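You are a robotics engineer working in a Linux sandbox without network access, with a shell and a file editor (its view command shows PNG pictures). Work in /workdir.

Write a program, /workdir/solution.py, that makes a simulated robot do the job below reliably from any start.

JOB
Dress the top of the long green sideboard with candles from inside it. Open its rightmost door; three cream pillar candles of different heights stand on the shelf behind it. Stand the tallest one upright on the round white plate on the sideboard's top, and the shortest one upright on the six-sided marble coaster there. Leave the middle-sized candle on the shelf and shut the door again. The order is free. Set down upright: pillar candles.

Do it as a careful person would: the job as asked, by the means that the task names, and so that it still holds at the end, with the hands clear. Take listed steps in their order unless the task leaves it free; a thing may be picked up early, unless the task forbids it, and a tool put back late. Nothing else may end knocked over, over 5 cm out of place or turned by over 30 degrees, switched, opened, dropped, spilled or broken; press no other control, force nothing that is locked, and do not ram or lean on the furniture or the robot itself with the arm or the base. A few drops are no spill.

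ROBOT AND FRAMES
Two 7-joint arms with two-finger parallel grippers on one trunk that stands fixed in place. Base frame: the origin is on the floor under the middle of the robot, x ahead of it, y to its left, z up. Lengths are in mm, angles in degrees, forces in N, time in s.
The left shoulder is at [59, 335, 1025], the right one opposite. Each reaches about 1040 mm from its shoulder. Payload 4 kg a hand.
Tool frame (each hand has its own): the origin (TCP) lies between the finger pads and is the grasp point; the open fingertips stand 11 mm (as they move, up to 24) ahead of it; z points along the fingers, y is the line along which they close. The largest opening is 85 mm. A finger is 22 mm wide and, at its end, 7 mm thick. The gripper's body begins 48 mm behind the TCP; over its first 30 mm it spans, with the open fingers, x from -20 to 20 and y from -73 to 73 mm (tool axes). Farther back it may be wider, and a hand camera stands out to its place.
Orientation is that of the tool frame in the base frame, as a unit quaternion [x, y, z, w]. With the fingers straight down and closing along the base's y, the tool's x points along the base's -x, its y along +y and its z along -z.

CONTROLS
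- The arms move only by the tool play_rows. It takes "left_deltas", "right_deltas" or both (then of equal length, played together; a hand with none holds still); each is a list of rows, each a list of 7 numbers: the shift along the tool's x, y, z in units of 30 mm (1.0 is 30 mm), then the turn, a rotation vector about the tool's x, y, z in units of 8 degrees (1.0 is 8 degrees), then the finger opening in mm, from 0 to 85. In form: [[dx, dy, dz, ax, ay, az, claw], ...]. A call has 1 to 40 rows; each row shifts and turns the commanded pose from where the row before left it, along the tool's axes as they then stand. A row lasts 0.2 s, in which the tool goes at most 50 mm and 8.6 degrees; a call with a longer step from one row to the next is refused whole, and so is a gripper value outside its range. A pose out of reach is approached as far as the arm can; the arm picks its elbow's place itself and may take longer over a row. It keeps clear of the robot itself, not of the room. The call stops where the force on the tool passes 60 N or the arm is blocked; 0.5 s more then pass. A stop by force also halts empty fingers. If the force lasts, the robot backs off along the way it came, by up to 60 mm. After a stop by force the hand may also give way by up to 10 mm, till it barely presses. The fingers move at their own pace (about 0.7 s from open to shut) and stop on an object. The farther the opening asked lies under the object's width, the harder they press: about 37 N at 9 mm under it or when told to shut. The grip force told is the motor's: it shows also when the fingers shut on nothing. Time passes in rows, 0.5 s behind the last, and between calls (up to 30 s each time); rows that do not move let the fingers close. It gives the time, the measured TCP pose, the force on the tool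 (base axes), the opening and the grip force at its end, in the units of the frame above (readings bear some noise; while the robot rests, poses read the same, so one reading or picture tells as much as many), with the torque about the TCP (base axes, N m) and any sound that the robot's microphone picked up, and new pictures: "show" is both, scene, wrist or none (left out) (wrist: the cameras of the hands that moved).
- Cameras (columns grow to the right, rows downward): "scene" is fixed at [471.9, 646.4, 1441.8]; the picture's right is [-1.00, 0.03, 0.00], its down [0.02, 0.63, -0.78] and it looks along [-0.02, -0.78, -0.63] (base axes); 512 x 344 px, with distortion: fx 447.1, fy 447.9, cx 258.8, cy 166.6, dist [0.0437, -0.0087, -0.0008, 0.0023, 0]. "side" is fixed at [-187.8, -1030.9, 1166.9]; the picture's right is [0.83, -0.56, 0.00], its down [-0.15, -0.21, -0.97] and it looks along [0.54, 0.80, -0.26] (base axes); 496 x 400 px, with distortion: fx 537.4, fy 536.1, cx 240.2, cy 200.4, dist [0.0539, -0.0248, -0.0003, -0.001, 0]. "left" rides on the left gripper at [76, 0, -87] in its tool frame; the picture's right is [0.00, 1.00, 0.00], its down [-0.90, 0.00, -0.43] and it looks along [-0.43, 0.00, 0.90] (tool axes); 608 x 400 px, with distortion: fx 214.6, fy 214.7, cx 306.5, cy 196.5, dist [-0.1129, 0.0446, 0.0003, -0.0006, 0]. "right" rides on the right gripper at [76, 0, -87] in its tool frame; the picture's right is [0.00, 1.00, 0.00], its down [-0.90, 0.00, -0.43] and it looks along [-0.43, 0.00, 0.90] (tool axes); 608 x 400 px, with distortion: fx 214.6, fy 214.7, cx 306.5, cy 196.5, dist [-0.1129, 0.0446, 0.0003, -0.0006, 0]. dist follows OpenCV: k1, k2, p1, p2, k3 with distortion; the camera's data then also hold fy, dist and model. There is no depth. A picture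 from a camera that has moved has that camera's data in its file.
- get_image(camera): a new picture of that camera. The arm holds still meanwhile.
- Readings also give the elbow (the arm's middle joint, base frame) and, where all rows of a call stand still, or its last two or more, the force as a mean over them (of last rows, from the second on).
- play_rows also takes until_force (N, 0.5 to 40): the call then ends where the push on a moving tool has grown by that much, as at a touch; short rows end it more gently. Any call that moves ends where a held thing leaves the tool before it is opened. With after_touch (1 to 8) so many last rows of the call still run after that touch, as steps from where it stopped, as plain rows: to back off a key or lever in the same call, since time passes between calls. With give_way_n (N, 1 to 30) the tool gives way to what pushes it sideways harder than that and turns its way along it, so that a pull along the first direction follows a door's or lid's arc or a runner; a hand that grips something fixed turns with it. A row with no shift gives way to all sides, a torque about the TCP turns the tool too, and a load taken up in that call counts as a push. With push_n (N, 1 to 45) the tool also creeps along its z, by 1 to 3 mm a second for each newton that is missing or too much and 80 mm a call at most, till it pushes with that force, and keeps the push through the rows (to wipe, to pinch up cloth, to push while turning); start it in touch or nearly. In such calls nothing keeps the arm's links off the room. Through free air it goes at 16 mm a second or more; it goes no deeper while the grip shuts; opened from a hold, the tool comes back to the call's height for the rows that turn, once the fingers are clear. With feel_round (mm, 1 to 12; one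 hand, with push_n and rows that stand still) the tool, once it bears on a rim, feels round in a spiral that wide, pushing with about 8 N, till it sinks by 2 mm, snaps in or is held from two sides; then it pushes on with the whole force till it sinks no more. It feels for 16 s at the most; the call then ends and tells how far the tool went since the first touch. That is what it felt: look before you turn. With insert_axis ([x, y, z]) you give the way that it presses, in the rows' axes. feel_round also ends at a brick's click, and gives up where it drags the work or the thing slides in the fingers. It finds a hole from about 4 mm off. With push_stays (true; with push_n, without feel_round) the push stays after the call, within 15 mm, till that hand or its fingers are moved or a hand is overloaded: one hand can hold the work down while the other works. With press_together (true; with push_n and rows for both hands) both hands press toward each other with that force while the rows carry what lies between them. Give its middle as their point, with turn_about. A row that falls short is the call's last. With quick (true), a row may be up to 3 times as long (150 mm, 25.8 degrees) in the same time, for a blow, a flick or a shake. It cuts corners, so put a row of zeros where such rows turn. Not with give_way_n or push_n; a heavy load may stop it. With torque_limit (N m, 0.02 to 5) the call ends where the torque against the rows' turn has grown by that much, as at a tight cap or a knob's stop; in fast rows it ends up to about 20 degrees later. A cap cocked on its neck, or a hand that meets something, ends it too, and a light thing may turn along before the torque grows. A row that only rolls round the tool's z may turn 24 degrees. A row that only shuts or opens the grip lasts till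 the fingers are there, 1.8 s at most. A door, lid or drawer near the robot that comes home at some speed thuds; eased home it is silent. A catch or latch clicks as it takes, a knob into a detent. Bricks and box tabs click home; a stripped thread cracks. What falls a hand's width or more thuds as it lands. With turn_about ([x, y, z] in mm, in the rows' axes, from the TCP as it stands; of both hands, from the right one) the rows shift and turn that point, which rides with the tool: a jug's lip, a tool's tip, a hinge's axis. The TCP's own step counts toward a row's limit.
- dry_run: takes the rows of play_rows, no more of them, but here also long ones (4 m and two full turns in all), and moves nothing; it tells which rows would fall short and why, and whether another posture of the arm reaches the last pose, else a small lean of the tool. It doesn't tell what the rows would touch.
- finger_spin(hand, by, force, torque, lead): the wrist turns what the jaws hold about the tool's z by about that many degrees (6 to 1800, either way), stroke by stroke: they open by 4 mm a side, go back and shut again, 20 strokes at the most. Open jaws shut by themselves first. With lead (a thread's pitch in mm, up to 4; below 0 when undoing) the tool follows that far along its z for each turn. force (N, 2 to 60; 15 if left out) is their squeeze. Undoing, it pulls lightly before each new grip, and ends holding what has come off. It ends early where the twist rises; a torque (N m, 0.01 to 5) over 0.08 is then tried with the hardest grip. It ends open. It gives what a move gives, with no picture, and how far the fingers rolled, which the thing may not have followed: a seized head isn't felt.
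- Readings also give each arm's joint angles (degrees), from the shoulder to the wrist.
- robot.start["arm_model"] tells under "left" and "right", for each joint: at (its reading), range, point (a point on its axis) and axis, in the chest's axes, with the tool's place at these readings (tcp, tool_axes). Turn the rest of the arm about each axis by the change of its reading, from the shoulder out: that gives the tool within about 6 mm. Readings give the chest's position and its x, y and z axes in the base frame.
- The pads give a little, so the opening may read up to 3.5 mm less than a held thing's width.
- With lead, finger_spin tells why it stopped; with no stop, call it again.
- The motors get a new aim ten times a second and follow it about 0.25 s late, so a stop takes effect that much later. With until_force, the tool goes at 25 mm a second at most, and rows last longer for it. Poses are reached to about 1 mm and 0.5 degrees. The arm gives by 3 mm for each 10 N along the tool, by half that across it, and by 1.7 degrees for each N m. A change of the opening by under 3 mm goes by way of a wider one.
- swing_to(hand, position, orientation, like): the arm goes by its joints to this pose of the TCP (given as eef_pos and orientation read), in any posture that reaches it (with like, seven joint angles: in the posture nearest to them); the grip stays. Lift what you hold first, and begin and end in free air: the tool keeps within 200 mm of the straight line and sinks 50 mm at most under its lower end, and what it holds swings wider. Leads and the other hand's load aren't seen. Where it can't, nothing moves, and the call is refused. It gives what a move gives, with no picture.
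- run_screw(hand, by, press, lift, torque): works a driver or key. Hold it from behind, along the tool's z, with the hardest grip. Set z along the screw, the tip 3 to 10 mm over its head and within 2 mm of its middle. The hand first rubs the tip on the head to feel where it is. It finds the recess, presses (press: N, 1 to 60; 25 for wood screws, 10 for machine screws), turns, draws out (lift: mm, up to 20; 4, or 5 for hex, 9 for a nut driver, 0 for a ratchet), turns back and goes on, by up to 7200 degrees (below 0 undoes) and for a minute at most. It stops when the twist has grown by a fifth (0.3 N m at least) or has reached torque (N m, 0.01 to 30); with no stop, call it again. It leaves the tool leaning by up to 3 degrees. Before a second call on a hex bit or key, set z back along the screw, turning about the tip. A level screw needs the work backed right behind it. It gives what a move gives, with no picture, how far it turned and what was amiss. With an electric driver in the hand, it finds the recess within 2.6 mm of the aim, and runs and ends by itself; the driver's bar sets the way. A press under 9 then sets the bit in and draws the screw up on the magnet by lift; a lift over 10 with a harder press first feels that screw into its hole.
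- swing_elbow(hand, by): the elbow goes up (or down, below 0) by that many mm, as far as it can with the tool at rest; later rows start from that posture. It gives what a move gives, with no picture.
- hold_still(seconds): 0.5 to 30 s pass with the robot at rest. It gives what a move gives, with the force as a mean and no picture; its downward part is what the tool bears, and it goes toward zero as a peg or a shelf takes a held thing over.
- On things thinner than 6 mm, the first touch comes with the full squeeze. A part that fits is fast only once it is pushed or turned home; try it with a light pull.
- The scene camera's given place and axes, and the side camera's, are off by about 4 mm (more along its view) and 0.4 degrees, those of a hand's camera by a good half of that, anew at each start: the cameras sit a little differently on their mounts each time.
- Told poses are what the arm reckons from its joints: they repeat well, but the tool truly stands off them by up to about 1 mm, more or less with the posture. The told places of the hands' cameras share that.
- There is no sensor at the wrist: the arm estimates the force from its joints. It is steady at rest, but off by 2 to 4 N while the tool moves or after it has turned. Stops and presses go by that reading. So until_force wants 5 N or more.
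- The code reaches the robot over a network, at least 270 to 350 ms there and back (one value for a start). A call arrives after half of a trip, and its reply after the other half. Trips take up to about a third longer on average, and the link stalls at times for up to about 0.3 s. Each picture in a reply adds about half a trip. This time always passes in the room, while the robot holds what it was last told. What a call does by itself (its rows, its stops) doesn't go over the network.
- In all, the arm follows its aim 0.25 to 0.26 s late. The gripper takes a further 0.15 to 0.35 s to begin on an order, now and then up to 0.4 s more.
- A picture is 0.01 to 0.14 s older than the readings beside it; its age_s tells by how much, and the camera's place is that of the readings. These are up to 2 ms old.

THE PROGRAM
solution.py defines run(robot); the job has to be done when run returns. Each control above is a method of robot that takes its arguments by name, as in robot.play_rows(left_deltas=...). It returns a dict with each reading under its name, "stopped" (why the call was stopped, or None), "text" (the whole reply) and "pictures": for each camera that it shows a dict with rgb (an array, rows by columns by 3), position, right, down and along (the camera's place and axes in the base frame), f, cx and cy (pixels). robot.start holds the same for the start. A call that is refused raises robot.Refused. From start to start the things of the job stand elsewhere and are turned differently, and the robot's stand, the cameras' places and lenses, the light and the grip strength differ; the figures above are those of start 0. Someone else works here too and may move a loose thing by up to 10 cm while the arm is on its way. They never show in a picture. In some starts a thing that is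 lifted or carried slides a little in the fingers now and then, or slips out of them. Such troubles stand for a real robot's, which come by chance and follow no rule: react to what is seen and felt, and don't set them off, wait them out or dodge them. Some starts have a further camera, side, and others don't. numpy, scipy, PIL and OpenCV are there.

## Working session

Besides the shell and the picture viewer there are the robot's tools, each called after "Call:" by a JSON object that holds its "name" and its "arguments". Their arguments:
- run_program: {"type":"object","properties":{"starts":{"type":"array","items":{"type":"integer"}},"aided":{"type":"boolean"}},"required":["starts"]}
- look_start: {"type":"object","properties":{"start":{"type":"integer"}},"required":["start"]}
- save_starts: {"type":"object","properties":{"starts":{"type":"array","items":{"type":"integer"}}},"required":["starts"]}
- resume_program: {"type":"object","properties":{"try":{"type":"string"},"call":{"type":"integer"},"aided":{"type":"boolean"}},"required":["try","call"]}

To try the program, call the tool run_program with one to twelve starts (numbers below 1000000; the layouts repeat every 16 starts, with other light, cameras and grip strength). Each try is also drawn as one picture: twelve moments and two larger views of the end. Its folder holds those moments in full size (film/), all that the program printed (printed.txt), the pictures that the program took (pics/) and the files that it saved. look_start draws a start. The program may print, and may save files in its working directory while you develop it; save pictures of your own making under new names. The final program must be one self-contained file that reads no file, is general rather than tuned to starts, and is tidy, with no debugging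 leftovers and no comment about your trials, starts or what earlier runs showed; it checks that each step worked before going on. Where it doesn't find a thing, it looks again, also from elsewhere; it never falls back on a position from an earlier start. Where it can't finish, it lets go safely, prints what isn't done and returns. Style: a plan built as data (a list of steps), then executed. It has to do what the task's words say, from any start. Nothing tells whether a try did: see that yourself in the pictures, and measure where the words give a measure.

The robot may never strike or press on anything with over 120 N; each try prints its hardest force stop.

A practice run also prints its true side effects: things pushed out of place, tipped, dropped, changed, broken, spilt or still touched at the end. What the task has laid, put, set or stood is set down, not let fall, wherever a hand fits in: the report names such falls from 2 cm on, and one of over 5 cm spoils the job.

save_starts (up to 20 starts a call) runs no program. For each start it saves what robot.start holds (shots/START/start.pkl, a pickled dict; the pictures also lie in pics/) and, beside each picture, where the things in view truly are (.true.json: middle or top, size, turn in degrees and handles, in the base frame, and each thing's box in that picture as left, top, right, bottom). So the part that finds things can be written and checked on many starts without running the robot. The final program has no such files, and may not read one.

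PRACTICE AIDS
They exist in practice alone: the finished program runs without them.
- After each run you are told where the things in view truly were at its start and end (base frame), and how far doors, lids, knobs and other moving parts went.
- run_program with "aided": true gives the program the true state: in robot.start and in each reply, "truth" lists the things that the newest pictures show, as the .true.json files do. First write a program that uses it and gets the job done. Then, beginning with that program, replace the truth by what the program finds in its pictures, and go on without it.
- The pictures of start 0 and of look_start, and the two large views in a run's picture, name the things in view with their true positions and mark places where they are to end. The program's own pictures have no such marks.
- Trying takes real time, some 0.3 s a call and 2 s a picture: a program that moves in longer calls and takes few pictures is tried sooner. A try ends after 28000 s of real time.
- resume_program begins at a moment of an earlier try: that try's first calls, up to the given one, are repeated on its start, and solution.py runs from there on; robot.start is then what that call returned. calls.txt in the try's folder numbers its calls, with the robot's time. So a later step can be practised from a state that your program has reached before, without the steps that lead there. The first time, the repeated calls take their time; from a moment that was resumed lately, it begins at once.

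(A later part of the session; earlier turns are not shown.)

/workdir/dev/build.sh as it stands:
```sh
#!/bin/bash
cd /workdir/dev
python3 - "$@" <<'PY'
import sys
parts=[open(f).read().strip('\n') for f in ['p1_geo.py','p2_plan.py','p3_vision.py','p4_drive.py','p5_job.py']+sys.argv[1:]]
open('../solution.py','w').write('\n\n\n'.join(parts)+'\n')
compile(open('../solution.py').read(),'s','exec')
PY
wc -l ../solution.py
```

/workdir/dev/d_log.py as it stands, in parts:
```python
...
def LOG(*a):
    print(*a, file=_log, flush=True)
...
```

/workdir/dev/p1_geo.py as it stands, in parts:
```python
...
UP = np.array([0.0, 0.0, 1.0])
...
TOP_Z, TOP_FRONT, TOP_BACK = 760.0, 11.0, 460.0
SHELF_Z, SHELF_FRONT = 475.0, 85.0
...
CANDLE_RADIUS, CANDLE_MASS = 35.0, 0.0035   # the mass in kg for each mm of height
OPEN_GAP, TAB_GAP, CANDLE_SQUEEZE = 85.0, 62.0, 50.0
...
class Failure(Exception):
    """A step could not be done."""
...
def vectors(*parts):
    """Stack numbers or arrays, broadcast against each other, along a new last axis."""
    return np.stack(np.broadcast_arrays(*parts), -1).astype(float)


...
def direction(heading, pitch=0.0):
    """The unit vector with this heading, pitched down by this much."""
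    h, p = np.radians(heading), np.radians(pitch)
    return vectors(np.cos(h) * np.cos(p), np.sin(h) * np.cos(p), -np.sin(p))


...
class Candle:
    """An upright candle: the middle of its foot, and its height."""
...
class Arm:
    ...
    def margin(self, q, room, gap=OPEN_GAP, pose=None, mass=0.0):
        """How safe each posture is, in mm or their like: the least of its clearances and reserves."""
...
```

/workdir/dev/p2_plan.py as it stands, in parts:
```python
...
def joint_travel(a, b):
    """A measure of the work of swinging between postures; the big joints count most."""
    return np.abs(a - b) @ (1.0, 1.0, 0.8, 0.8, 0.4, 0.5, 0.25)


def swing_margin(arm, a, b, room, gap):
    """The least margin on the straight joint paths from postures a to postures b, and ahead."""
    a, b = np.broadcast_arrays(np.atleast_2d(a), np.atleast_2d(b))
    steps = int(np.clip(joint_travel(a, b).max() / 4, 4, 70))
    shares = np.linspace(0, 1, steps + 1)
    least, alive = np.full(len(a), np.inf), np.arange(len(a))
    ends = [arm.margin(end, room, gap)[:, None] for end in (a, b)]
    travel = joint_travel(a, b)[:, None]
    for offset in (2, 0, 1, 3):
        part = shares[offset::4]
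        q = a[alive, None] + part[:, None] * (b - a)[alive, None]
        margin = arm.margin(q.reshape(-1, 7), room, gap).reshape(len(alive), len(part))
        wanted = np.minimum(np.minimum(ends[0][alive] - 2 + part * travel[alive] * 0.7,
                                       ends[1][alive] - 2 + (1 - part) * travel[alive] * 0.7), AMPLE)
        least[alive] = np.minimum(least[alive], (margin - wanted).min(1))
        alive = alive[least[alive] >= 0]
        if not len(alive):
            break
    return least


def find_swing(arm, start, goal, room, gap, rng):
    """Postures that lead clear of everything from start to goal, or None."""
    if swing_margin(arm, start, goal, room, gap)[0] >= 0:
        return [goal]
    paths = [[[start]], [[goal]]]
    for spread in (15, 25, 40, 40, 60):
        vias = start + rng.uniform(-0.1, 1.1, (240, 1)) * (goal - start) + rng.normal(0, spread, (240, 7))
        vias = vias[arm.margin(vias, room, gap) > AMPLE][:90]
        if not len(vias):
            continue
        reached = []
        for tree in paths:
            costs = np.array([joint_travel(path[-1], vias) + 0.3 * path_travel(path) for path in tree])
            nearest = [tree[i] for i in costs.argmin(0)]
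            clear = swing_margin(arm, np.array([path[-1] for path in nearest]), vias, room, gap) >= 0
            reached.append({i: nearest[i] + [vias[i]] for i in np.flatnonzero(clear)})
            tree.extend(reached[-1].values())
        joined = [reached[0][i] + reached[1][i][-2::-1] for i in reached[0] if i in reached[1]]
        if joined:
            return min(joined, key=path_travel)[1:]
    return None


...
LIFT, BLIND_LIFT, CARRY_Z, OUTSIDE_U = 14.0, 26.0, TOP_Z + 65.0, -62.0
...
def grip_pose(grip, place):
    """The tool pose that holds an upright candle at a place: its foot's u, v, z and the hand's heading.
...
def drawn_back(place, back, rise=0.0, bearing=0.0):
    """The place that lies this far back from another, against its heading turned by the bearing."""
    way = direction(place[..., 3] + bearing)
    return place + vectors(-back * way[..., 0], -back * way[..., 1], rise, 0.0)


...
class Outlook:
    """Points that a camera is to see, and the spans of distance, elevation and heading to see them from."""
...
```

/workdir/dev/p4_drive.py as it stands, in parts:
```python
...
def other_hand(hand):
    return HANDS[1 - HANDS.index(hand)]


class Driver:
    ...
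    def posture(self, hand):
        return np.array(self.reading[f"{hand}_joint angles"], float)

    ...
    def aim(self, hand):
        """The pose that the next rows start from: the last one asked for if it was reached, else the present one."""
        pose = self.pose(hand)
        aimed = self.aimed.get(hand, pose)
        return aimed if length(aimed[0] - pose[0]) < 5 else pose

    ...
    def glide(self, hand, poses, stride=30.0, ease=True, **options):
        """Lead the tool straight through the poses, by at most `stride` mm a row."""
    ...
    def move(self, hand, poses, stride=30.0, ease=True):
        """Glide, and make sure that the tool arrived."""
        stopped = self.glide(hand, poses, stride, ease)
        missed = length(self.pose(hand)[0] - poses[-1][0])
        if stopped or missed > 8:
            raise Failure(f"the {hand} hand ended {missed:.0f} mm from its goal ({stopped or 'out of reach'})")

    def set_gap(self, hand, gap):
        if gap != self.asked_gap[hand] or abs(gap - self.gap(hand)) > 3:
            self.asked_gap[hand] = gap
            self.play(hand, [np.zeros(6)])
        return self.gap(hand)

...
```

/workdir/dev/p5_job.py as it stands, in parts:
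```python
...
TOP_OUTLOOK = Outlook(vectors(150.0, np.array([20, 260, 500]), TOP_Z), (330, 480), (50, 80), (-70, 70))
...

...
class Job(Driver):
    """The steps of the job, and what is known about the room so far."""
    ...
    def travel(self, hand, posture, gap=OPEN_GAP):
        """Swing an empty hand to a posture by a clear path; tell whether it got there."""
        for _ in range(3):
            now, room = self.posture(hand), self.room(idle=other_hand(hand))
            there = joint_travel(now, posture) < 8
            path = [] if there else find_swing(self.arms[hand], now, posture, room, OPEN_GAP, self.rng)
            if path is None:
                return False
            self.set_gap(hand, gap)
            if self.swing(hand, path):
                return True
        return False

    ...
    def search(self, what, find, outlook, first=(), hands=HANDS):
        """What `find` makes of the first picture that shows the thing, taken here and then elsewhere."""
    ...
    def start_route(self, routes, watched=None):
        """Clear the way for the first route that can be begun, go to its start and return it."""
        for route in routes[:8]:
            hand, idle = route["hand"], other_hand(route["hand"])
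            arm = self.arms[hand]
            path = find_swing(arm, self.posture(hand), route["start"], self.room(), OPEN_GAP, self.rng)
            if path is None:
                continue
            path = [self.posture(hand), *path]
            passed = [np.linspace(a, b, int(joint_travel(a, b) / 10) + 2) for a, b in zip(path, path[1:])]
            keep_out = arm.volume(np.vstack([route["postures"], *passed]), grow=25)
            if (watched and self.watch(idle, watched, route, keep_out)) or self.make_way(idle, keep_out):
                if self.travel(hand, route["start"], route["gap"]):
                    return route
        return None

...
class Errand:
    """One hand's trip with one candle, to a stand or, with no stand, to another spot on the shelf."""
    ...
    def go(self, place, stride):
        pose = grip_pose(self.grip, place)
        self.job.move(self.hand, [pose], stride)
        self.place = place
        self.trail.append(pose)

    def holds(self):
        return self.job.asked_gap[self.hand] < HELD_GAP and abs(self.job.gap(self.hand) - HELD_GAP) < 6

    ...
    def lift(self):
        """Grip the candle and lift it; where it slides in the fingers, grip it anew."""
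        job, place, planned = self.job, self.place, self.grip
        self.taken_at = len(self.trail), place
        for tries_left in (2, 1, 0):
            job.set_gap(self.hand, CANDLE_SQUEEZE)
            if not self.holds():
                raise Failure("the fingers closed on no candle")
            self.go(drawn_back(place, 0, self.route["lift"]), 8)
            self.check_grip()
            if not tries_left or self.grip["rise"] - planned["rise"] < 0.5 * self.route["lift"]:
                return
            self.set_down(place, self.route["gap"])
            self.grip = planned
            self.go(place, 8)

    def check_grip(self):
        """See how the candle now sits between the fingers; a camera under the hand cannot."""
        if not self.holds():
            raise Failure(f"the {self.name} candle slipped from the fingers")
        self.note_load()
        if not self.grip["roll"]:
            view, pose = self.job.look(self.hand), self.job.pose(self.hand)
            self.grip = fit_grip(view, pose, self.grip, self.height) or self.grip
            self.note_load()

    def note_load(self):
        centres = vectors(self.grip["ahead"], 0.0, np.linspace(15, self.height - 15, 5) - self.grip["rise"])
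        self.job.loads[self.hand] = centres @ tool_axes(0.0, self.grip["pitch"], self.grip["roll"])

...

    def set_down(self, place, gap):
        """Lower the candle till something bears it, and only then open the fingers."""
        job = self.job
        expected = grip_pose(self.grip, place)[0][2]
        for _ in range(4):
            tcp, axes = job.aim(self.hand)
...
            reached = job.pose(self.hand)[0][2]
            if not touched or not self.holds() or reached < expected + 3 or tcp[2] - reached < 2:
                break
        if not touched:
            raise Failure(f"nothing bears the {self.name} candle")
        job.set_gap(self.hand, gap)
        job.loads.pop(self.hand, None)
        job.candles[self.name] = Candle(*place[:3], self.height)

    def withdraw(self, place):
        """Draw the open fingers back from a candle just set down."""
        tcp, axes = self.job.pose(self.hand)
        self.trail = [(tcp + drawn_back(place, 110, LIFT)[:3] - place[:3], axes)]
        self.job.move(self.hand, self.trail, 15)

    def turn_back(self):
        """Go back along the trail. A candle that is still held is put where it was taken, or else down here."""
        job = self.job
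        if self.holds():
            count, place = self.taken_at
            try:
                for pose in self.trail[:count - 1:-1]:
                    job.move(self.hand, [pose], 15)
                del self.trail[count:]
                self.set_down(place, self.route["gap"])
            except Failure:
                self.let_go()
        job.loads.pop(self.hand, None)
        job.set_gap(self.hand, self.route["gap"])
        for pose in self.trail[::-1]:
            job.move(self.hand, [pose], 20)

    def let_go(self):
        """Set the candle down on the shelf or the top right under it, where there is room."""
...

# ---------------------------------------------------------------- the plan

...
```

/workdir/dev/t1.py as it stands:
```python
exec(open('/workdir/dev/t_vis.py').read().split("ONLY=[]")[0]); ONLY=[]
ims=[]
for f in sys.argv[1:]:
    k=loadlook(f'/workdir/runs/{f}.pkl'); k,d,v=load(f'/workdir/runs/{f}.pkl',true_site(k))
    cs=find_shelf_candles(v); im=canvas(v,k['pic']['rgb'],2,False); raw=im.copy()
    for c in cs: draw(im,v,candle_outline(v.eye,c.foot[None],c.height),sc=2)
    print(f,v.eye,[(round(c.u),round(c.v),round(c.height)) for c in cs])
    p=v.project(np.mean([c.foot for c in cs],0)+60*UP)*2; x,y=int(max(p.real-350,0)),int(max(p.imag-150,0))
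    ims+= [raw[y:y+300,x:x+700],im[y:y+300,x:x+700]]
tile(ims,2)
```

Call:
{"name": "run_program", "arguments": {"starts": [11,23,32,33,34,35,36,37], "aided": true}}

```text
start 11: the program ran to its end; ended at 301 s after 114 calls; force stops 0; side effects: none; picture: runs/013_start11/film.png
truly, at the start (base frame, mm): fourth sideboard door middle [650.0, 80.0, 484.0], turned to 0.0 degrees (shut 0.0, open 108.0); side plate middle [902.0, 93.0, 770.0], turned -128.0 degrees; marble coaster middle [675.0, 164.0, 764.0], turned 18.0 degrees; bowl price tag middle [595.0, 451.0, 862.0], turned to -0.0 degrees (shut -2.0, open 150.0); right marble lamp middle [817.0, 293.0, 1143.0], turned -45.0 degrees; right lamp price tag middle [776.0, 253.0, 1151.0], turned to -0.0 degrees (shut -2.0, open 150.0); onyx bowl middle [392.0, 671.0, 866.0], turned -45.0 degrees; painting price tag middle [862.0, 569.0, 846.0], turned to 0.0 degrees (shut -2.0, open 150.0)
truly, at the end (base frame, mm): fourth sideboard door middle [650.0, 80.0, 484.0], turned to 0.0 degrees (shut 0.0, open 108.0); tall pillar candle middle [906.0, 94.0, 836.0], turned 161.0 degrees; side plate middle [902.0, 93.0, 770.0], turned -128.0 degrees; short pillar candle middle [672.0, 170.0, 805.0], turned -137.0 degrees; marble coaster middle [675.0, 164.0, 764.0], turned 18.0 degrees; bowl price tag middle [595.0, 451.0, 862.0], turned to -0.0 degrees (shut -2.0, open 150.0); right marble lamp middle [817.0, 293.0, 1143.0], turned -45.0 degrees; right lamp price tag middle [776.0, 253.0, 1151.0], turned to -0.0 degrees (shut -2.0, open 150.0); onyx bowl middle [392.0, 671.0, 866.0], turned -45.0 degrees; painting price tag middle [862.0, 569.0, 846.0], turned to 0.0 degrees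 (shut -2.0, open 150.0)
truly, parts that move: fourth sideboard door turns from 0 (shut) to 108 (open) degrees: 0 at the start, 0 to 89.9 on the way, 0 at the end; bowl price tag turns from -2 (shut) to 150 (open) degrees: -0 at the start, -0 to -0 on the way, -0 at the end; right lamp price tag turns from -2 (shut) to 150 (open) degrees: -0 at the start, -0 to -0 on the way, -0 at the end; painting price tag turns from -2 (shut) to 150 (open) degrees: 0 at the start, 0 to 0 on the way, 0 at the end; third sideboard door turns from 0 (shut) to 100 (open) degrees: 0 at the start, 0 to 0 on the way, 0 at the end; furniture polish spray trigger turns from 0 (shut) to 20 (open) degrees: -0 at the start, -0 to -0 on the way, -0 at the end

start 23: the program ran to its end; ended at 355 s after 138 calls; force stops 0; side effects: none; picture: runs/013_start23/film.png
truly, at the start (base frame, mm): fourth sideboard door middle [650.0, 80.0, 484.0], turned to 0.0 degrees (shut 0.0, open 108.0); side plate middle [843.0, 54.0, 770.0], turned 126.0 degrees; marble coaster middle [665.0, 370.0, 764.0], turned 24.0 degrees; bowl price tag middle [595.0, 451.0, 862.0], turned to -0.0 degrees (shut -2.0, open 150.0); right lamp price tag middle [776.0, 253.0, 1151.0], turned to -0.0 degrees (shut -2.0, open 150.0); right marble lamp middle [817.0, 293.0, 1143.0], turned -45.0 degrees; right marble lamp knob middle [793.0, 269.0, 1288.0], turned to 90.0 degrees (shut 0.0, open 90.0)
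truly, at the end (base frame, mm): fourth sideboard door middle [650.0, 80.0, 484.0], turned to -0.0 degrees (shut 0.0, open 108.0); tall pillar candle middle [838.0, 47.0, 836.0], turned 57.0 degrees; side plate middle [843.0, 54.0, 770.0], turned 126.0 degrees; short pillar candle middle [663.0, 363.0, 805.0], turned -34.0 degrees; marble coaster middle [665.0, 370.0, 764.0], turned 24.0 degrees; bowl price tag middle [595.0, 451.0, 862.0], turned to -0.0 degrees (shut -2.0, open 150.0); right lamp price tag middle [776.0, 253.0, 1151.0], turned to -0.0 degrees (shut -2.0, open 150.0); right marble lamp middle [817.0, 293.0, 1143.0], turned -45.0 degrees; right marble lamp knob middle [793.0, 269.0, 1288.0], turned to 90.0 degrees (shut 0.0, open 90.0)
truly, parts that move: fourth sideboard door turns from 0 (shut) to 108 (open) degrees: 0 at the start, 0 to 89.7 on the way, -0 at the end; bowl price tag turns from -2 (shut) to 150 (open) degrees: -0 at the start, -0 to -0 on the way, -0 at the end; right lamp price tag turns from -2 (shut) to 150 (open) degrees: -0 at the start, -0 to -0 on the way, -0 at the end; right marble lamp knob turns from 0 (shut) to 90 (open) degrees: 90 at the start, 90 to 90 on the way, 90 at the end; painting price tag turns from -2 (shut) to 150 (open) degrees: 0 at the start, 0 to 0 on the way, 0 at the end; third sideboard door turns from 0 (shut) to 100 (open) degrees: 0 at the start, 0 to 0 on the way, 0 at the end

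start 32: the program ran to its end; ended at 293 s after 115 calls; force stops 0; side effects: none; picture: runs/013_start32/film.png
truly, at the start (base frame, mm): fourth sideboard door middle [667.0, -53.0, 484.0], turned to 0.0 degrees (shut 0.0, open 108.0); side plate middle [755.0, -154.0, 770.0], turned -175.0 degrees; marble coaster middle [767.0, 28.0, 764.0], turned -86.0 degrees; bowl price tag middle [889.0, 248.0, 862.0], turned to -0.0 degrees (shut -2.0, open 150.0); right lamp price tag middle [878.0, -20.0, 1151.0], turned to -0.0 degrees (shut -2.0, open 150.0); right marble lamp middle [935.0, -20.0, 1143.0], turned -90.0 degrees
truly, at the end (base frame, mm): fourth sideboard door middle [667.0, -53.0, 484.0], turned to -0.0 degrees (shut 0.0, open 108.0); tall pillar candle middle [757.0, -151.0, 836.0], turned -98.0 degrees; side plate middle [755.0, -154.0, 770.0], turned -175.0 degrees; short pillar candle middle [766.0, 27.0, 805.0], turned -107.0 degrees; marble coaster middle [767.0, 28.0, 764.0], turned -86.0 degrees; bowl price tag middle [889.0, 248.0, 862.0], turned to -0.0 degrees (shut -2.0, open 150.0); right lamp price tag middle [878.0, -20.0, 1151.0], turned to -0.0 degrees (shut -2.0, open 150.0); right marble lamp middle [935.0, -20.0, 1143.0], turned -90.0 degrees
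truly, parts that move: fourth sideboard door turns from 0 (shut) to 108 (open) degrees: 0 at the start, 0 to 67.5 on the way, -0 at the end; bowl price tag turns from -2 (shut) to 150 (open) degrees: -0 at the start, -0 to -0 on the way, -0 at the end; right lamp price tag turns from -2 (shut) to 150 (open) degrees: -0 at the start, -0 to -0 on the way, -0 at the end; furniture polish spray trigger turns from 0 (shut) to 20 (open) degrees: -0 at the start, -0 to -0 on the way, -0 at the end; third sideboard door turns from 0 (shut) to 100 (open) degrees: 0 at the start, 0 to 0 on the way, 0 at the end; painting price tag turns from -2 (shut) to 150 (open) degrees: 0 at the start, 0 to 0 on the way, 0 at the end

start 33: the program ran to its end; ended at 274 s after 111 calls; force stops 0; side effects: none; picture: runs/013_start33/film.png
truly, at the start (base frame, mm): fourth sideboard door middle [667.0, 47.0, 484.0], turned to 0.0 degrees (shut 0.0, open 108.0); side plate middle [849.0, -124.0, 770.0], turned -93.0 degrees; marble coaster middle [805.0, 233.0, 764.0], turned -27.0 degrees; bowl price tag middle [889.0, 348.0, 862.0], turned to -0.0 degrees (shut -2.0, open 150.0); right lamp price tag middle [878.0, 80.0, 1151.0], turned to -0.0 degrees (shut -2.0, open 150.0)
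truly, at the end (base frame, mm): fourth sideboard door middle [667.0, 47.0, 484.0], turned to -0.0 degrees (shut 0.0, open 108.0); tall pillar candle middle [850.0, -125.0, 836.0], turned 158.0 degrees; side plate middle [849.0, -124.0, 770.0], turned -93.0 degrees; short pillar candle middle [804.0, 236.0, 805.0], turned -134.0 degrees; marble coaster middle [805.0, 233.0, 764.0], turned -27.0 degrees; bowl price tag middle [889.0, 348.0, 862.0], turned to -0.0 degrees (shut -2.0, open 150.0); right lamp price tag middle [878.0, 80.0, 1151.0], turned to -0.0 degrees (shut -2.0, open 150.0)
truly, parts that move: fourth sideboard door turns from 0 (shut) to 108 (open) degrees: 0 at the start, 0 to 69 on the way, -0 at the end; bowl price tag turns from -2 (shut) to 150 (open) degrees: -0 at the start, -0 to -0 on the way, -0 at the end; right lamp price tag turns from -2 (shut) to 150 (open) degrees: -0 at the start, -0 to -0 on the way, -0 at the end; third sideboard door turns from 0 (shut) to 100 (open) degrees: 0 at the start, 0 to 0 on the way, 0 at the end; painting price tag turns from -2 (shut) to 150 (open) degrees: 0 at the start, 0 to 0 on the way, 0 at the end

start 34: the program ran to its end; ended at 292 s after 113 calls; force stops 0; side effects: none; picture: runs/013_start34/film.png
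truly, at the start (base frame, mm): fourth sideboard door middle [667.0, -3.0, 484.0], turned to 0.0 degrees (shut 0.0, open 108.0); side plate middle [770.0, -150.0, 770.0], turned -90.0 degrees; marble coaster middle [872.0, 221.0, 764.0], turned -66.0 degrees
truly, at the end (base frame, mm): fourth sideboard door middle [667.0, -3.0, 484.0], turned to 0.0 degrees (shut 0.0, open 108.0); tall pillar candle middle [762.0, -144.0, 836.0], turned 58.0 degrees; side plate middle [770.0, -150.0, 770.0], turned -90.0 degrees; short pillar candle middle [871.0, 221.0, 805.0], turned 116.0 degrees; marble coaster middle [872.0, 221.0, 764.0], turned -66.0 degrees
truly, parts that move: fourth sideboard door turns from 0 (shut) to 108 (open) degrees: 0 at the start, 0 to 69.1 on the way, 0 at the end; bowl price tag turns from -2 (shut) to 150 (open) degrees: -0 at the start, -0 to -0 on the way, -0 at the end; right lamp price tag turns from -2 (shut) to 150 (open) degrees: -0 at the start, -0 to -0 on the way, -0 at the end; third sideboard door turns from 0 (shut) to 100 (open) degrees: 0 at the start, 0 to 0 on the way, 0 at the end; painting price tag turns from -2 (shut) to 150 (open) degrees: 0 at the start, 0 to 0 on the way, 0 at the end

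start 35: the program ran to its end; ended at 282 s after 114 calls; force stops 0; side effects: none; picture: runs/013_start35/film.png
truly, at the start (base frame, mm): fourth sideboard door middle [667.0, -53.0, 484.0], turned to 0.0 degrees (shut 0.0, open 108.0); side plate middle [770.0, -200.0, 770.0], turned -90.0 degrees; marble coaster middle [779.0, -20.0, 764.0], turned -29.0 degrees
truly, at the end (base frame, mm): fourth sideboard door middle [667.0, -53.0, 484.0], turned to -0.0 degrees (shut 0.0, open 108.0); tall pillar candle middle [767.0, -199.0, 836.0], turned 21.0 degrees; side plate middle [770.0, -200.0, 770.0], turned -90.0 degrees; short pillar candle middle [769.0, -21.0, 805.0], turned 178.0 degrees; marble coaster middle [779.0, -20.0, 764.0], turned -29.0 degrees
truly, parts that move: fourth sideboard door turns from 0 (shut) to 108 (open) degrees: 0 at the start, 0 to 70.4 on the way, -0 at the end; bowl price tag turns from -2 (shut) to 150 (open) degrees: -0 at the start, -0 to -0 on the way, -0 at the end; right lamp price tag turns from -2 (shut) to 150 (open) degrees: -0 at the start, -0 to -0 on the way, -0 at the end; third sideboard door turns from 0 (shut) to 100 (open) degrees: 0 at the start, 0 to 0 on the way, 0 at the end; painting price tag turns from -2 (shut) to 150 (open) degrees: 0 at the start, 0 to 0 on the way, 0 at the end

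start 36: the program ran to its end; ended at 281 s after 113 calls; force stops 0; side effects: none; picture: runs/013_start36/film.png
truly, at the start (base frame, mm): fourth sideboard door middle [580.0, 80.0, 484.0], turned to 0.0 degrees (shut 0.0, open 108.0); side plate middle [757.0, 50.0, 770.0], turned -45.0 degrees; marble coaster middle [571.0, 196.0, 764.0], turned -99.0 degrees; right lamp price tag middle [705.0, 253.0, 1151.0], turned to -0.0 degrees (shut -2.0, open 150.0); right marble lamp middle [746.0, 294.0, 1143.0], turned -45.0 degrees; bowl price tag middle [524.0, 451.0, 862.0], turned to -0.0 degrees (shut -2.0, open 150.0); right marble lamp knob middle [722.0, 270.0, 1288.0], turned to 90.0 degrees (shut 0.0, open 90.0); right lampshade middle [746.0, 294.0, 1400.0], turned -45.0 degrees
truly, at the end (base frame, mm): fourth sideboard door middle [580.0, 80.0, 484.0], turned to 0.0 degrees (shut 0.0, open 108.0); tall pillar candle middle [754.0, 45.0, 836.0], turned -72.0 degrees; side plate middle [757.0, 50.0, 770.0], turned -45.0 degrees; short pillar candle middle [576.0, 199.0, 805.0], turned -110.0 degrees; marble coaster middle [571.0, 196.0, 764.0], turned -99.0 degrees; right lamp price tag middle [705.0, 253.0, 1151.0], turned to -0.0 degrees (shut -2.0, open 150.0); right marble lamp middle [746.0, 294.0, 1143.0], turned -45.0 degrees; bowl price tag middle [524.0, 451.0, 862.0], turned to -0.0 degrees (shut -2.0, open 150.0); right marble lamp knob middle [722.0, 270.0, 1288.0], turned to 90.0 degrees (shut 0.0, open 90.0); right lampshade middle [746.0, 294.0, 1400.0], turned -45.0 degrees
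truly, parts that move: fourth sideboard door turns from 0 (shut) to 108 (open) degrees: 0 at the start, 0 to 81.5 on the way, 0 at the end; right lamp price tag turns from -2 (shut) to 150 (open) degrees: -0 at the start, -0 to -0 on the way, -0 at the end; bowl price tag turns from -2 (shut) to 150 (open) degrees: -0 at the start, -0 to -0 on the way, -0 at the end; right marble lamp knob turns from 0 (shut) to 90 (open) degrees: 90 at the start, 90 to 90 on the way, 90 at the end; painting price tag turns from -2 (shut) to 150 (open) degrees: 0 at the start, 0 to 0 on the way, 0 at the end; third sideboard door turns from 0 (shut) to 100 (open) degrees: 0 at the start, 0 to 0 on the way, 0 at the end

start 37: the program ran to its end; ended at 295 s after 114 calls; force stops 0; side effects: none; picture: runs/013_start37/film.png
truly, at the start (base frame, mm): fourth sideboard door middle [580.0, 80.0, 484.0], turned to 0.0 degrees (shut 0.0, open 108.0); side plate middle [757.0, 50.0, 770.0], turned -45.0 degrees; marble coaster middle [583.0, 164.0, 764.0], turned 12.0 degrees; bowl price tag middle [524.0, 451.0, 862.0], turned to -0.0 degrees (shut -2.0, open 150.0); right lamp price tag middle [705.0, 253.0, 1151.0], turned to -0.0 degrees (shut -2.0, open 150.0); right marble lamp middle [746.0, 294.0, 1143.0], turned -45.0 degrees; right lampshade middle [746.0, 294.0, 1400.0], turned -45.0 degrees
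truly, at the end (base frame, mm): fourth sideboard door middle [579.0, 80.0, 484.0], turned to 0.1 degrees (shut 0.0, open 108.0); tall pillar candle middle [749.0, 46.0, 836.0], turned -83.0 degrees; side plate middle [757.0, 50.0, 770.0], turned -45.0 degrees; short pillar candle middle [582.0, 161.0, 805.0], turned 167.0 degrees; marble coaster middle [583.0, 164.0, 764.0], turned 12.0 degrees; bowl price tag middle [524.0, 451.0, 862.0], turned to -0.0 degrees (shut -2.0, open 150.0); right lamp price tag middle [705.0, 253.0, 1151.0], turned to -0.0 degrees (shut -2.0, open 150.0); right marble lamp middle [746.0, 294.0, 1143.0], turned -45.0 degrees; right lampshade middle [746.0, 294.0, 1400.0], turned -45.0 degrees
truly, parts that move: fourth sideboard door turns from 0 (shut) to 108 (open) degrees: 0 at the start, 0 to 81.7 on the way, 0.1 at the end; bowl price tag turns from -2 (shut) to 150 (open) degrees: -0 at the start, -0 to -0 on the way, -0 at the end; right lamp price tag turns from -2 (shut) to 150 (open) degrees: -0 at the start, -0 to -0 on the way, -0 at the end; third sideboard door turns from 0 (shut) to 100 (open) degrees: 0 at the start, 0 to 0 on the way, 0 at the end; painting price tag turns from -2 (shut) to 150 (open) degrees: 0 at the start, 0 to 0 on the way, 0 at the end
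```

```bash
cd /workdir/dev; export OMP_NUM_THREADS=1 OPENBLAS_NUM_THREADS=1; python3 ev.py 013 | sed -e 's/[0-9]*:MOVED \(side\|marble\)[^|]*| //g' | cut -c1-700; python3 t_vis.py '013*'
```

```text
013_11 R(l m22 h-15 p14 r0 u60 g85) | 58:MOVED tall [192 69 894]->[194 74 836] tilt0 | R(l m22 h20 p30 r0 u42 g85) | 89:MOVED short [80 288 864]->[82 293 805] tilt0 | END cpu 36
013_23 R(l m22 h-40 p18 r0 u75 g85) | FAILURE the tallest candle is not as it was seen before | R(l m22 h-45 p14 r0 u60 g85) | 77:MOVED tall [119 95 897]->[111 87 836] tilt0 | R(l m22 h-5 p30 r0 u42 g85) | 108:MOVED short [217 438 865]->[210 435 805] tilt0 | END cpu 45
013_32 R(r m22 h-15 p14 r0 u60 g85) | 58:MOVED tall [91 145 893]->[96 149 836] tilt0 | R(l m22 h10 p30 r0 u42 g85) | 83:slide short 4 1 6 t2 z824 | 91:MOVED short [103 328 862]->[105 327 805] tilt0 | END cpu 33
013_33 R(r m11 h-15 p22 r0 u60 g85) | 55:MOVED tall [185 74 896]->[186 73 836] tilt0 | R(l m22 h10 p30 r0 u42 g85) | 89:MOVED short [139 432 864]->[141 434 805] tilt0 | END cpu 29
013_34 R(r m22 h-15 p22 r0 u75 g85) | 51:slide tall -0 0 5 t2 z827 | 56:MOVED tall [98 102 898]->[100 109 836] tilt0 | R(l m22 h15 p30 r0 u42 g85) | 90:MOVED short [205 470 863]->[209 474 805] tilt0 | END cpu 31
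013_35 R(r m22 h-20 p14 r0 u60 g85) | 57:MOVED tall [106 102 896]->[101 102 836] tilt0 | R(l m22 h5 p26 r0 u30 g85) | 83:slide short -4 0 -7 t6 z825 | 86:slide short -4 0 -6 t6 z825 | 91:MOVED short [112 278 866]->[104 280 805] tilt0 | END cpu 31
013_36 R(l m22 h-5 p14 r0 u60 g85) | 53:MOVED tall [104 100 895]->[102 95 836] tilt0 | REFUSED swing<start_route<run_errand it found no way there; nothing moved [-9 83 -53 104 -32 66 126] | R(r m20 h-10 p26 r0 u42 g85) | 79:slide short 11 3 -15 t0 z808 | 87:MOVED short [79 333 863]->[85 330 805] tilt0 | END cpu 34
013_37 R(l m22 h-20 p14 r0 u60 g85) | 55:MOVED tall [104 101 896]->[100 101 836] tilt0 | REFUSED swing<start_route<run_errand it found no way there; nothing moved [5 66 -32 104 -77 71 117] | R(r m20 h-15 p30 r0 u42 g85) | 89:MOVED short [65 300 864]->[64 300 805] tilt0 | END cpu 38
== close_in: 60/60 score 0.60/0.69/0.76 mean [-1.1  0.2 -0.8] sd [2.8 1.6 2.2] t 0.3
    013_start32/look18 0.69 [6.9 1.4 1. ] shortest
    013_start23/look07 0.60 [-2.3 -2.3  6.6] tallest
== close_in-near: 38/38 score 0.51/0.62/0.69 mean [ 0.   0.1 -1.8] sd [2.  1.6 2.2] t 0.5
== coaster: 8/8 score 0.71/0.82/0.88 mean [-2.2  0. ] sd [2.  1.9] t 1.0
== coaster-hover: 8/8 score 0.89/0.97/0.98 mean [-1.3  0. ] sd [1.9 2.7] t 0.7
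== coaster-placed: 8/8 score 0.71/0.84/0.91 mean [-2.1 -0.1] sd [2.  1.6] t 0.8
== door: 32/32 score 0.70/0.80/0.88 mean [0.] sd [0.2] t 0.1
== grip-in: 16/16 score 0.31/0.45/0.62 mean [-0.2 -2.2  0.4] sd [2.5 2.3 1.2] t 1.1
== grip-out: 32/32 score 0.49/0.67/0.79 mean [ 0.6 -2.1  0.1] sd [2.5 1.6 1.5] t 0.8
    013_start35/look27 0.54 [ 7.3 -6.1 -4.7] shortest tilt 6
== is_placed: 16/16 score 0.60/0.65/0.70 mean [-0.2  0.2 -2. ] sd [1.7 1.6 2.2] t 0.3
== plate: 8/8 score 0.73/0.86/0.88 mean [-1.7  0.7] sd [2.3 2.3] t 0.4
== plate-hover: 8/8 score 0.93/0.98/1.02 mean [-2.4  0.5] sd [2.5 3.2] t 0.3
== plate-placed: 8/8 score 0.72/0.90/0.94 mean [-1.3 -0.2] sd [1.3 1.5] t 0.4
== reject: 9/9 score 0.22/0.25/0.28 mean [0.] sd [0.] t 1.8
== shelf: 27/27 score 0.53/0.80/0.84 mean [-0.6  0.1 -1. ] sd [2.6 2.7 2.2] t 1.8
    013_start23/look05 0.53 [-4.8  0.1  8.1] tallest
== site: 8/8 score 0.71/0.77/0.80 mean [ 0.   1.1 -0. ] sd [1.4 1.8 0.1] t 0.3
```

```bash
cd /workdir/dev; export OMP_NUM_THREADS=1 OPENBLAS_NUM_THREADS=1; grep -h -B4 -A4 REFUSED ../runs/013_start3[67]/log.txt | cut -c1-170; grep -c REFUSED ../runs/0*/log.txt | grep -v ':0'; rm -f /tmp/m.png; python3 t1.py 013_start23/look05 009_start23/look05
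```

```text
53 look 15 left search<is_placed<fetch MOVED tall pillar candle [104 100 895]->[102 95 836] tilt0
54 look 16 left search<see_stand<is_placed
55 t=142.9 swing<take_post<watch dq=1 l [-260.7 350.9 1095.0]  F [-4 -4 -3] gap 85.1 q [33 6 10 111 -56 64 -94]  
56 t=146.0 swing<take_post<watch dq=2 l [100.0 515.6 993.4]  F [-5 -2 -3] gap 85.1 q [-15 11 17 118 -49 59 -79]  
REFUSED swing<start_route<run_errand it found no way there; nothing moved [-9 83 -53 104 -32 66 126]
57 t=149.0 swing<start_route<run_errand dq=1 r [-3.0 89.7 1255.9]  F [-3 1 1] gap 85.1 q [-20 63 -66 49 -40 68 146]  
58 t=151.5 swing<start_route<run_errand dq=1 r [-128.6 277.9 662.8]  F [-1 0 -2] gap 85.1 q [-8 82 -39 83 -14 40 128]  
59 t=155.7 swing<start_route<run_errand dq=2 r [-64.2 293.5 484.9]  F [-3 2 1] gap 85.1 q [8 96 -35 90 -7 -23 83]  
60 t=159.9 swing<start_route<run_errand dq=1 r [-68.1 326.3 522.2]  F [-6 1 -0] gap 85.1 q [26 108 -30 98 3 -87 33]  
--
55 look 16 left search<is_placed<fetch MOVED tall pillar candle [104 101 896]->[100 101 836] tilt0
56 look 17 left search<see_stand<is_placed
57 t=152.2 swing<take_post<watch dq=2 l [-118.5 258.1 982.1]  F [3 -0 1] gap 85.1 q [68 36 5 92 55 70 -34]  
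58 t=158.5 swing<take_post<watch dq=3 l [-192.4 442.3 1067.3]  F [4 -1 2] gap 85.1 q [70 4 -10 112 41 74 66]  
REFUSED swing<start_route<run_errand it found no way there; nothing moved [5 66 -32 104 -77 71 117]
59 t=162.0 swing<start_route<run_errand dq=1 r [-124.2 248.9 852.2]  F [-2 -1 2] gap 85.1 q [-15 77 -40 78 -35 69 103]  
60 t=166.9 swing<start_route<run_errand dq=3 r [-99.9 282.5 494.1]  F [-2 -2 4] gap 85.1 q [9 88 -29 89 -16 -5 58]  
61 t=169.8 swing<start_route<run_errand dq=2 r [-84.0 274.3 461.8]  F [1 -0 3] gap 85.1 q [20 95 -24 95 -11 -43 42]  
62 t=172.8 swing<start_route<run_errand dq=1 r [-68.2 321.0 521.4]  F [2 -2 1] gap 85.1 q [34 100 -17 101 -3 -80 18]  
../runs/013_start36/log.txt:1
../runs/013_start37/log.txt:1
013_start23/look05 [-65.4 195.9 691.4] [(192, 387, 78), (191, 282, 103), (149, 100, 148)]
009_start23/look05 [-70.6 198.  672.8] [(192, 388, 77), (190, 282, 104)]
```

View /tmp/m.png

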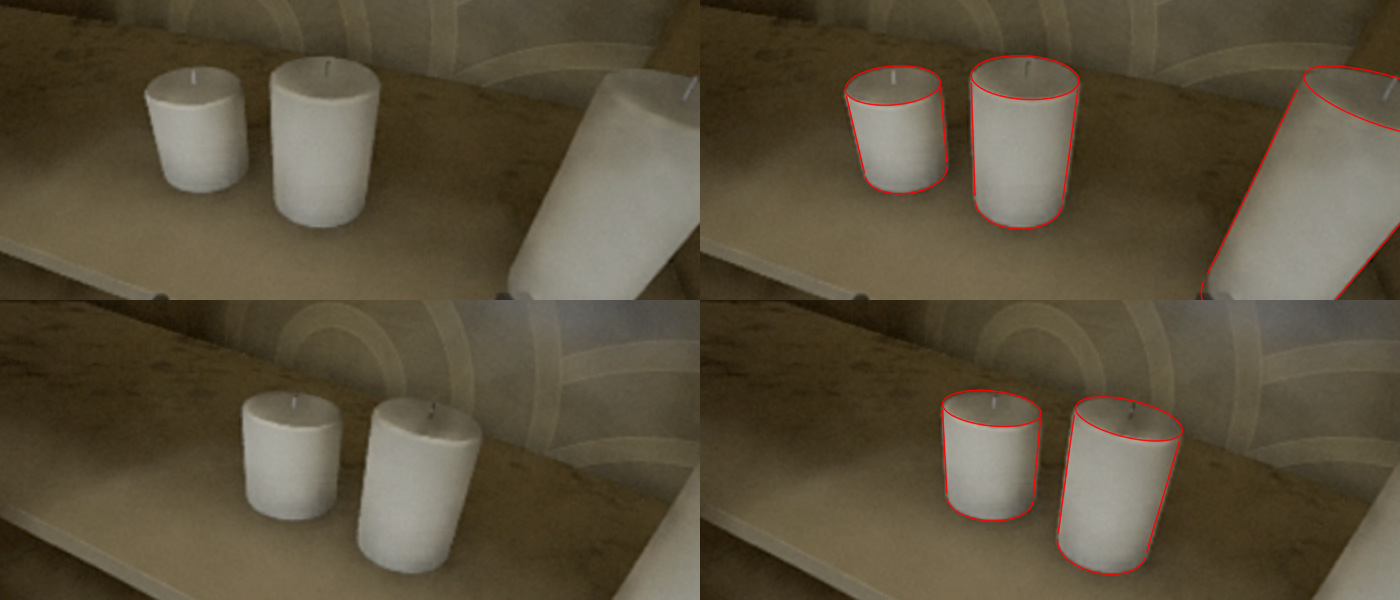

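```bash
cd /workdir/dev; export OMP_NUM_THREADS=1 OPENBLAS_NUM_THREADS=1; python3 - <<'EOF'
def sub(f, a, b):
    s=open(f).read(); assert s.count(a)==1, (f,a,s.count(a)); open(f,'w').write(s.replace(a,b))
f='p2_plan.py'
sub(f,'''def find_swing(arm, start, goal, room, gap, rng):
    """Postures that lead clear of everything from start to goal, or None."""
    if swing_margin(arm, start, goal, room, gap)[0] >= 0:
''','''def find_swing(arm, start, goal, room, rng, direct=True):
    """Postures that lead an empty hand clear of everything from start to goal, or None."""
    if direct and swing_margin(arm, start, goal, room)[0] >= 0:
''')
sub(f,'def swing_margin(arm, a, b, room, gap):\n    """The least margin on the straight joint paths from postures a to postures b, and ahead."""',
      'def swing_margin(arm, a, b, room):\n    """How much more margin than they need the straight joint paths from postures a to postures b have.\n\n    A path may be as tight as its ends are, but has to gain room with the distance from them.\n    """')
sub(f,'ends = [arm.margin(end, room, gap)[:, None]','ends = [arm.margin(end, room)[:, None]')
sub(f,'arm.margin(q.reshape(-1, 7), room, gap)','arm.margin(q.reshape(-1, 7), room)')
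sub(f,'arm.margin(vias, room, gap)','arm.margin(vias, room)')
sub(f,'for path in nearest]), vias, room, gap) >= 0','for path in nearest]), vias, room) >= 0')
f='p5_job.py'
sub(f,'''        for _ in range(3):
            now, room = self.posture(hand), self.room(idle=other_hand(hand))
            there = joint_travel(now, posture) < 8
            path = [] if there else find_swing(self.arms[hand], now, posture, room, OPEN_GAP, self.rng)
''','''        for direct in (True, False, True):
            now, room = self.posture(hand), self.room(idle=other_hand(hand))
            there = joint_travel(now, posture) < 8
            path = [] if there else find_swing(self.arms[hand], now, posture, room, self.rng, direct)
''')
sub(f,'route["start"], self.room(), OPEN_GAP, self.rng)','route["start"], self.room(), self.rng)')
sub(f,'SHELF_OUTLOOK = Outlook(vectors(190.0, np.array([70, 280, 470]), SHELF_Z + 60), (300, 400), (20, 32), (-25, 25))',
'''SHELF_OUTLOOK = Outlook(np.array([(140, 80, 0), (140, 460, 0), (210, 270, 130)]) + SHELF_Z * UP,
                        (290, 400), (23, 35), (-25, 25))''')
s=open(f).read(); i=s.index('    def set_down(self, place, gap):'); j=s.index('# ---------------------------------------------------------------- the plan')
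s=s[:i]+'''    def set_down(self, place, gap):
        """Lower the candle till something bears it, and only then open the fingers."""
        job = self.job
        expected = grip_pose(self.grip, place)[0][2]
        for _ in range(4):
            tcp, axes = job.aim(self.hand)
            touched = job.glide(self.hand, [(vectors(*tcp[:2], expected - 30), axes)], 2.5, ease=False, until_force=8)
            reached = job.pose(self.hand)[0][2]
            if not touched or not self.holds() or reached < expected + 3 or tcp[2] - reached < 2:
                break
        if not touched:
            raise Failure(f"nothing bears the {self.name} candle")
        self.release(place, gap)

    def release(self, place, gap):
        self.job.set_gap(self.hand, gap)
        self.job.loads.pop(self.hand, None)
        self.job.candles[self.name] = Candle(*place[:3], self.height)

    def withdraw(self, place, back=110.0):
        """Draw the open fingers back from a candle that stands between them."""
        tcp, axes = self.job.pose(self.hand)
        self.trail = [(tcp + drawn_back(place, back, LIFT)[:3] - place[:3], axes)]
        self.job.move(self.hand, self.trail, 15)

    def place_below(self):
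        """The place right under the fingers, on the top or else at the shelf's height."""
        tcp, axes = self.job.pose(self.hand)
        heading = np.degrees(np.arctan2(axes[1, 2], axes[0, 2]))
        u, v, z = tcp + self.grip["ahead"] * direction(heading)
        return np.array([u, v, TOP_Z if z > TOP_Z else SHELF_Z, heading])

    def turn_back(self):
        """Get the hand free after a mishap: back along its trail, or straight back from a candle that it lost."""
        job = self.job
        if self.holds():
            self.put_back()
        elif self.hand in job.loads:
            self.release(self.place_below(), OPEN_GAP)
            self.withdraw(self.place_below(), 70.0)
        job.set_gap(self.hand, max(self.route["gap"], job.asked_gap[self.hand]))
        for pose in self.trail[::-1]:
            job.move(self.hand, [pose], 20)

    def put_back(self):
        """Set the held candle down where it was taken, or failing that on what lies right under it."""
        count, place = self.taken_at
        try:
            for pose in self.trail[:count - 1:-1]:
                self.job.move(self.hand, [pose], 15)
            del self.trail[count:]
            self.set_down(place, self.route["gap"])
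        except Failure:
            place = self.place_below()
            if place[0] < (TOP_FRONT if place[2] == TOP_Z else SHELF_FRONT) + CANDLE_RADIUS / 2:
                raise Failure(f"the {self.hand} hand keeps the {self.name} candle, which would fall here")
            self.set_down(place, self.route["gap"])
            self.withdraw(place, 70.0)


'''+s[j:]
open(f,'w').write(s)
sub(f,'''                raise Failure("the fingers closed on no candle")
''','''                raise Failure("the fingers closed on no candle")
            self.note_load()
''')
sub(f,'''        self.note_load()
        if not self.grip["roll"]:''','''        if not self.grip["roll"]:''')
sub(f,'''    def note_load(self):
''','''    def note_load(self):
        """Tell the job which room the candle takes up in the hand."""
''')
EOF
cat > d_force.py <<'EOF'
# ---- development only: forced mishaps
import os as _os, re as _re
_S = int(_re.search(r'start(\d+)', _os.getcwd())[1]); _F = {48: 'shift', 54: 'shift', 57: 'shift lost', 51: 'again first', 52: 'again tab', 49: 'back lost', 56: 'back letgo', 58: 'losttop'}.get(_S, '').split(); LOG('FORCE', _F)
def _once(k):
    if k in _F: _F.remove(k); LOG('FAILURE forced', k); return True
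_choices = Job.choices
def _c(self, name, stand):
    if name == 'shortest' and _once('shift'): return (c for c in _choices(self, name, stand) if c[1] == 'middle')
    return _choices(self, name, stand)
Job.choices = _c
_isp = Job.is_placed; _n = {}
def _i(self, name, *a):
    r = _isp(self, name, *a); _n[name] = _n.get(name, 0) + 1
    return r and not ('again' in _F and _n[name] == 1)
Job.is_placed = _i
_fv = Job.first_views
def _v(self):
    g = _fv(self)
    if _once('first'): [next(g) for _ in range(6)]
    return g
Job.first_views = _v
_tt = Job.take_tab
def _t(self, *a):
    if self.door > 30 and _once('tab'): self.door -= 1.3
    return _tt(self, *a)
Job.take_tab = _t
_hv = Errand.hover
def _h(self):
    p = _hv(self)
    if self.name == 'shortest' and _once('back'):
        if _once('letgo'): self.trail.append((self.trail[-1][0] + (0, 0, 0), self.trail[-1][1])); self.job.move, m = (lambda *a: (setattr(self.job, 'move', m), (_ for _ in ()).throw(Failure('forced')))), self.job.move
        raise Failure('forced')
    if _once('losttop'):
        self.go(drawn_back(p, 0, 12) + (-12, 25, 0, 0), 10); self.job.set_gap(self.hand, OPEN_GAP); raise Failure('forced')
    return p
Errand.hover = _h
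_go = Errand.go
def _g(self, place, stride):
    _go(self, place, stride)
    if 'drawn' in self.route and np.array_equal(place, self.route['drawn']) and self.name == 'tallest' and _once('lost'):
        self.job.set_gap(self.hand, OPEN_GAP); raise Failure('forced')
Errand.go = _g
EOF
./build.sh d_log.py d_force.py
```

```text
1711 ../solution.py
```

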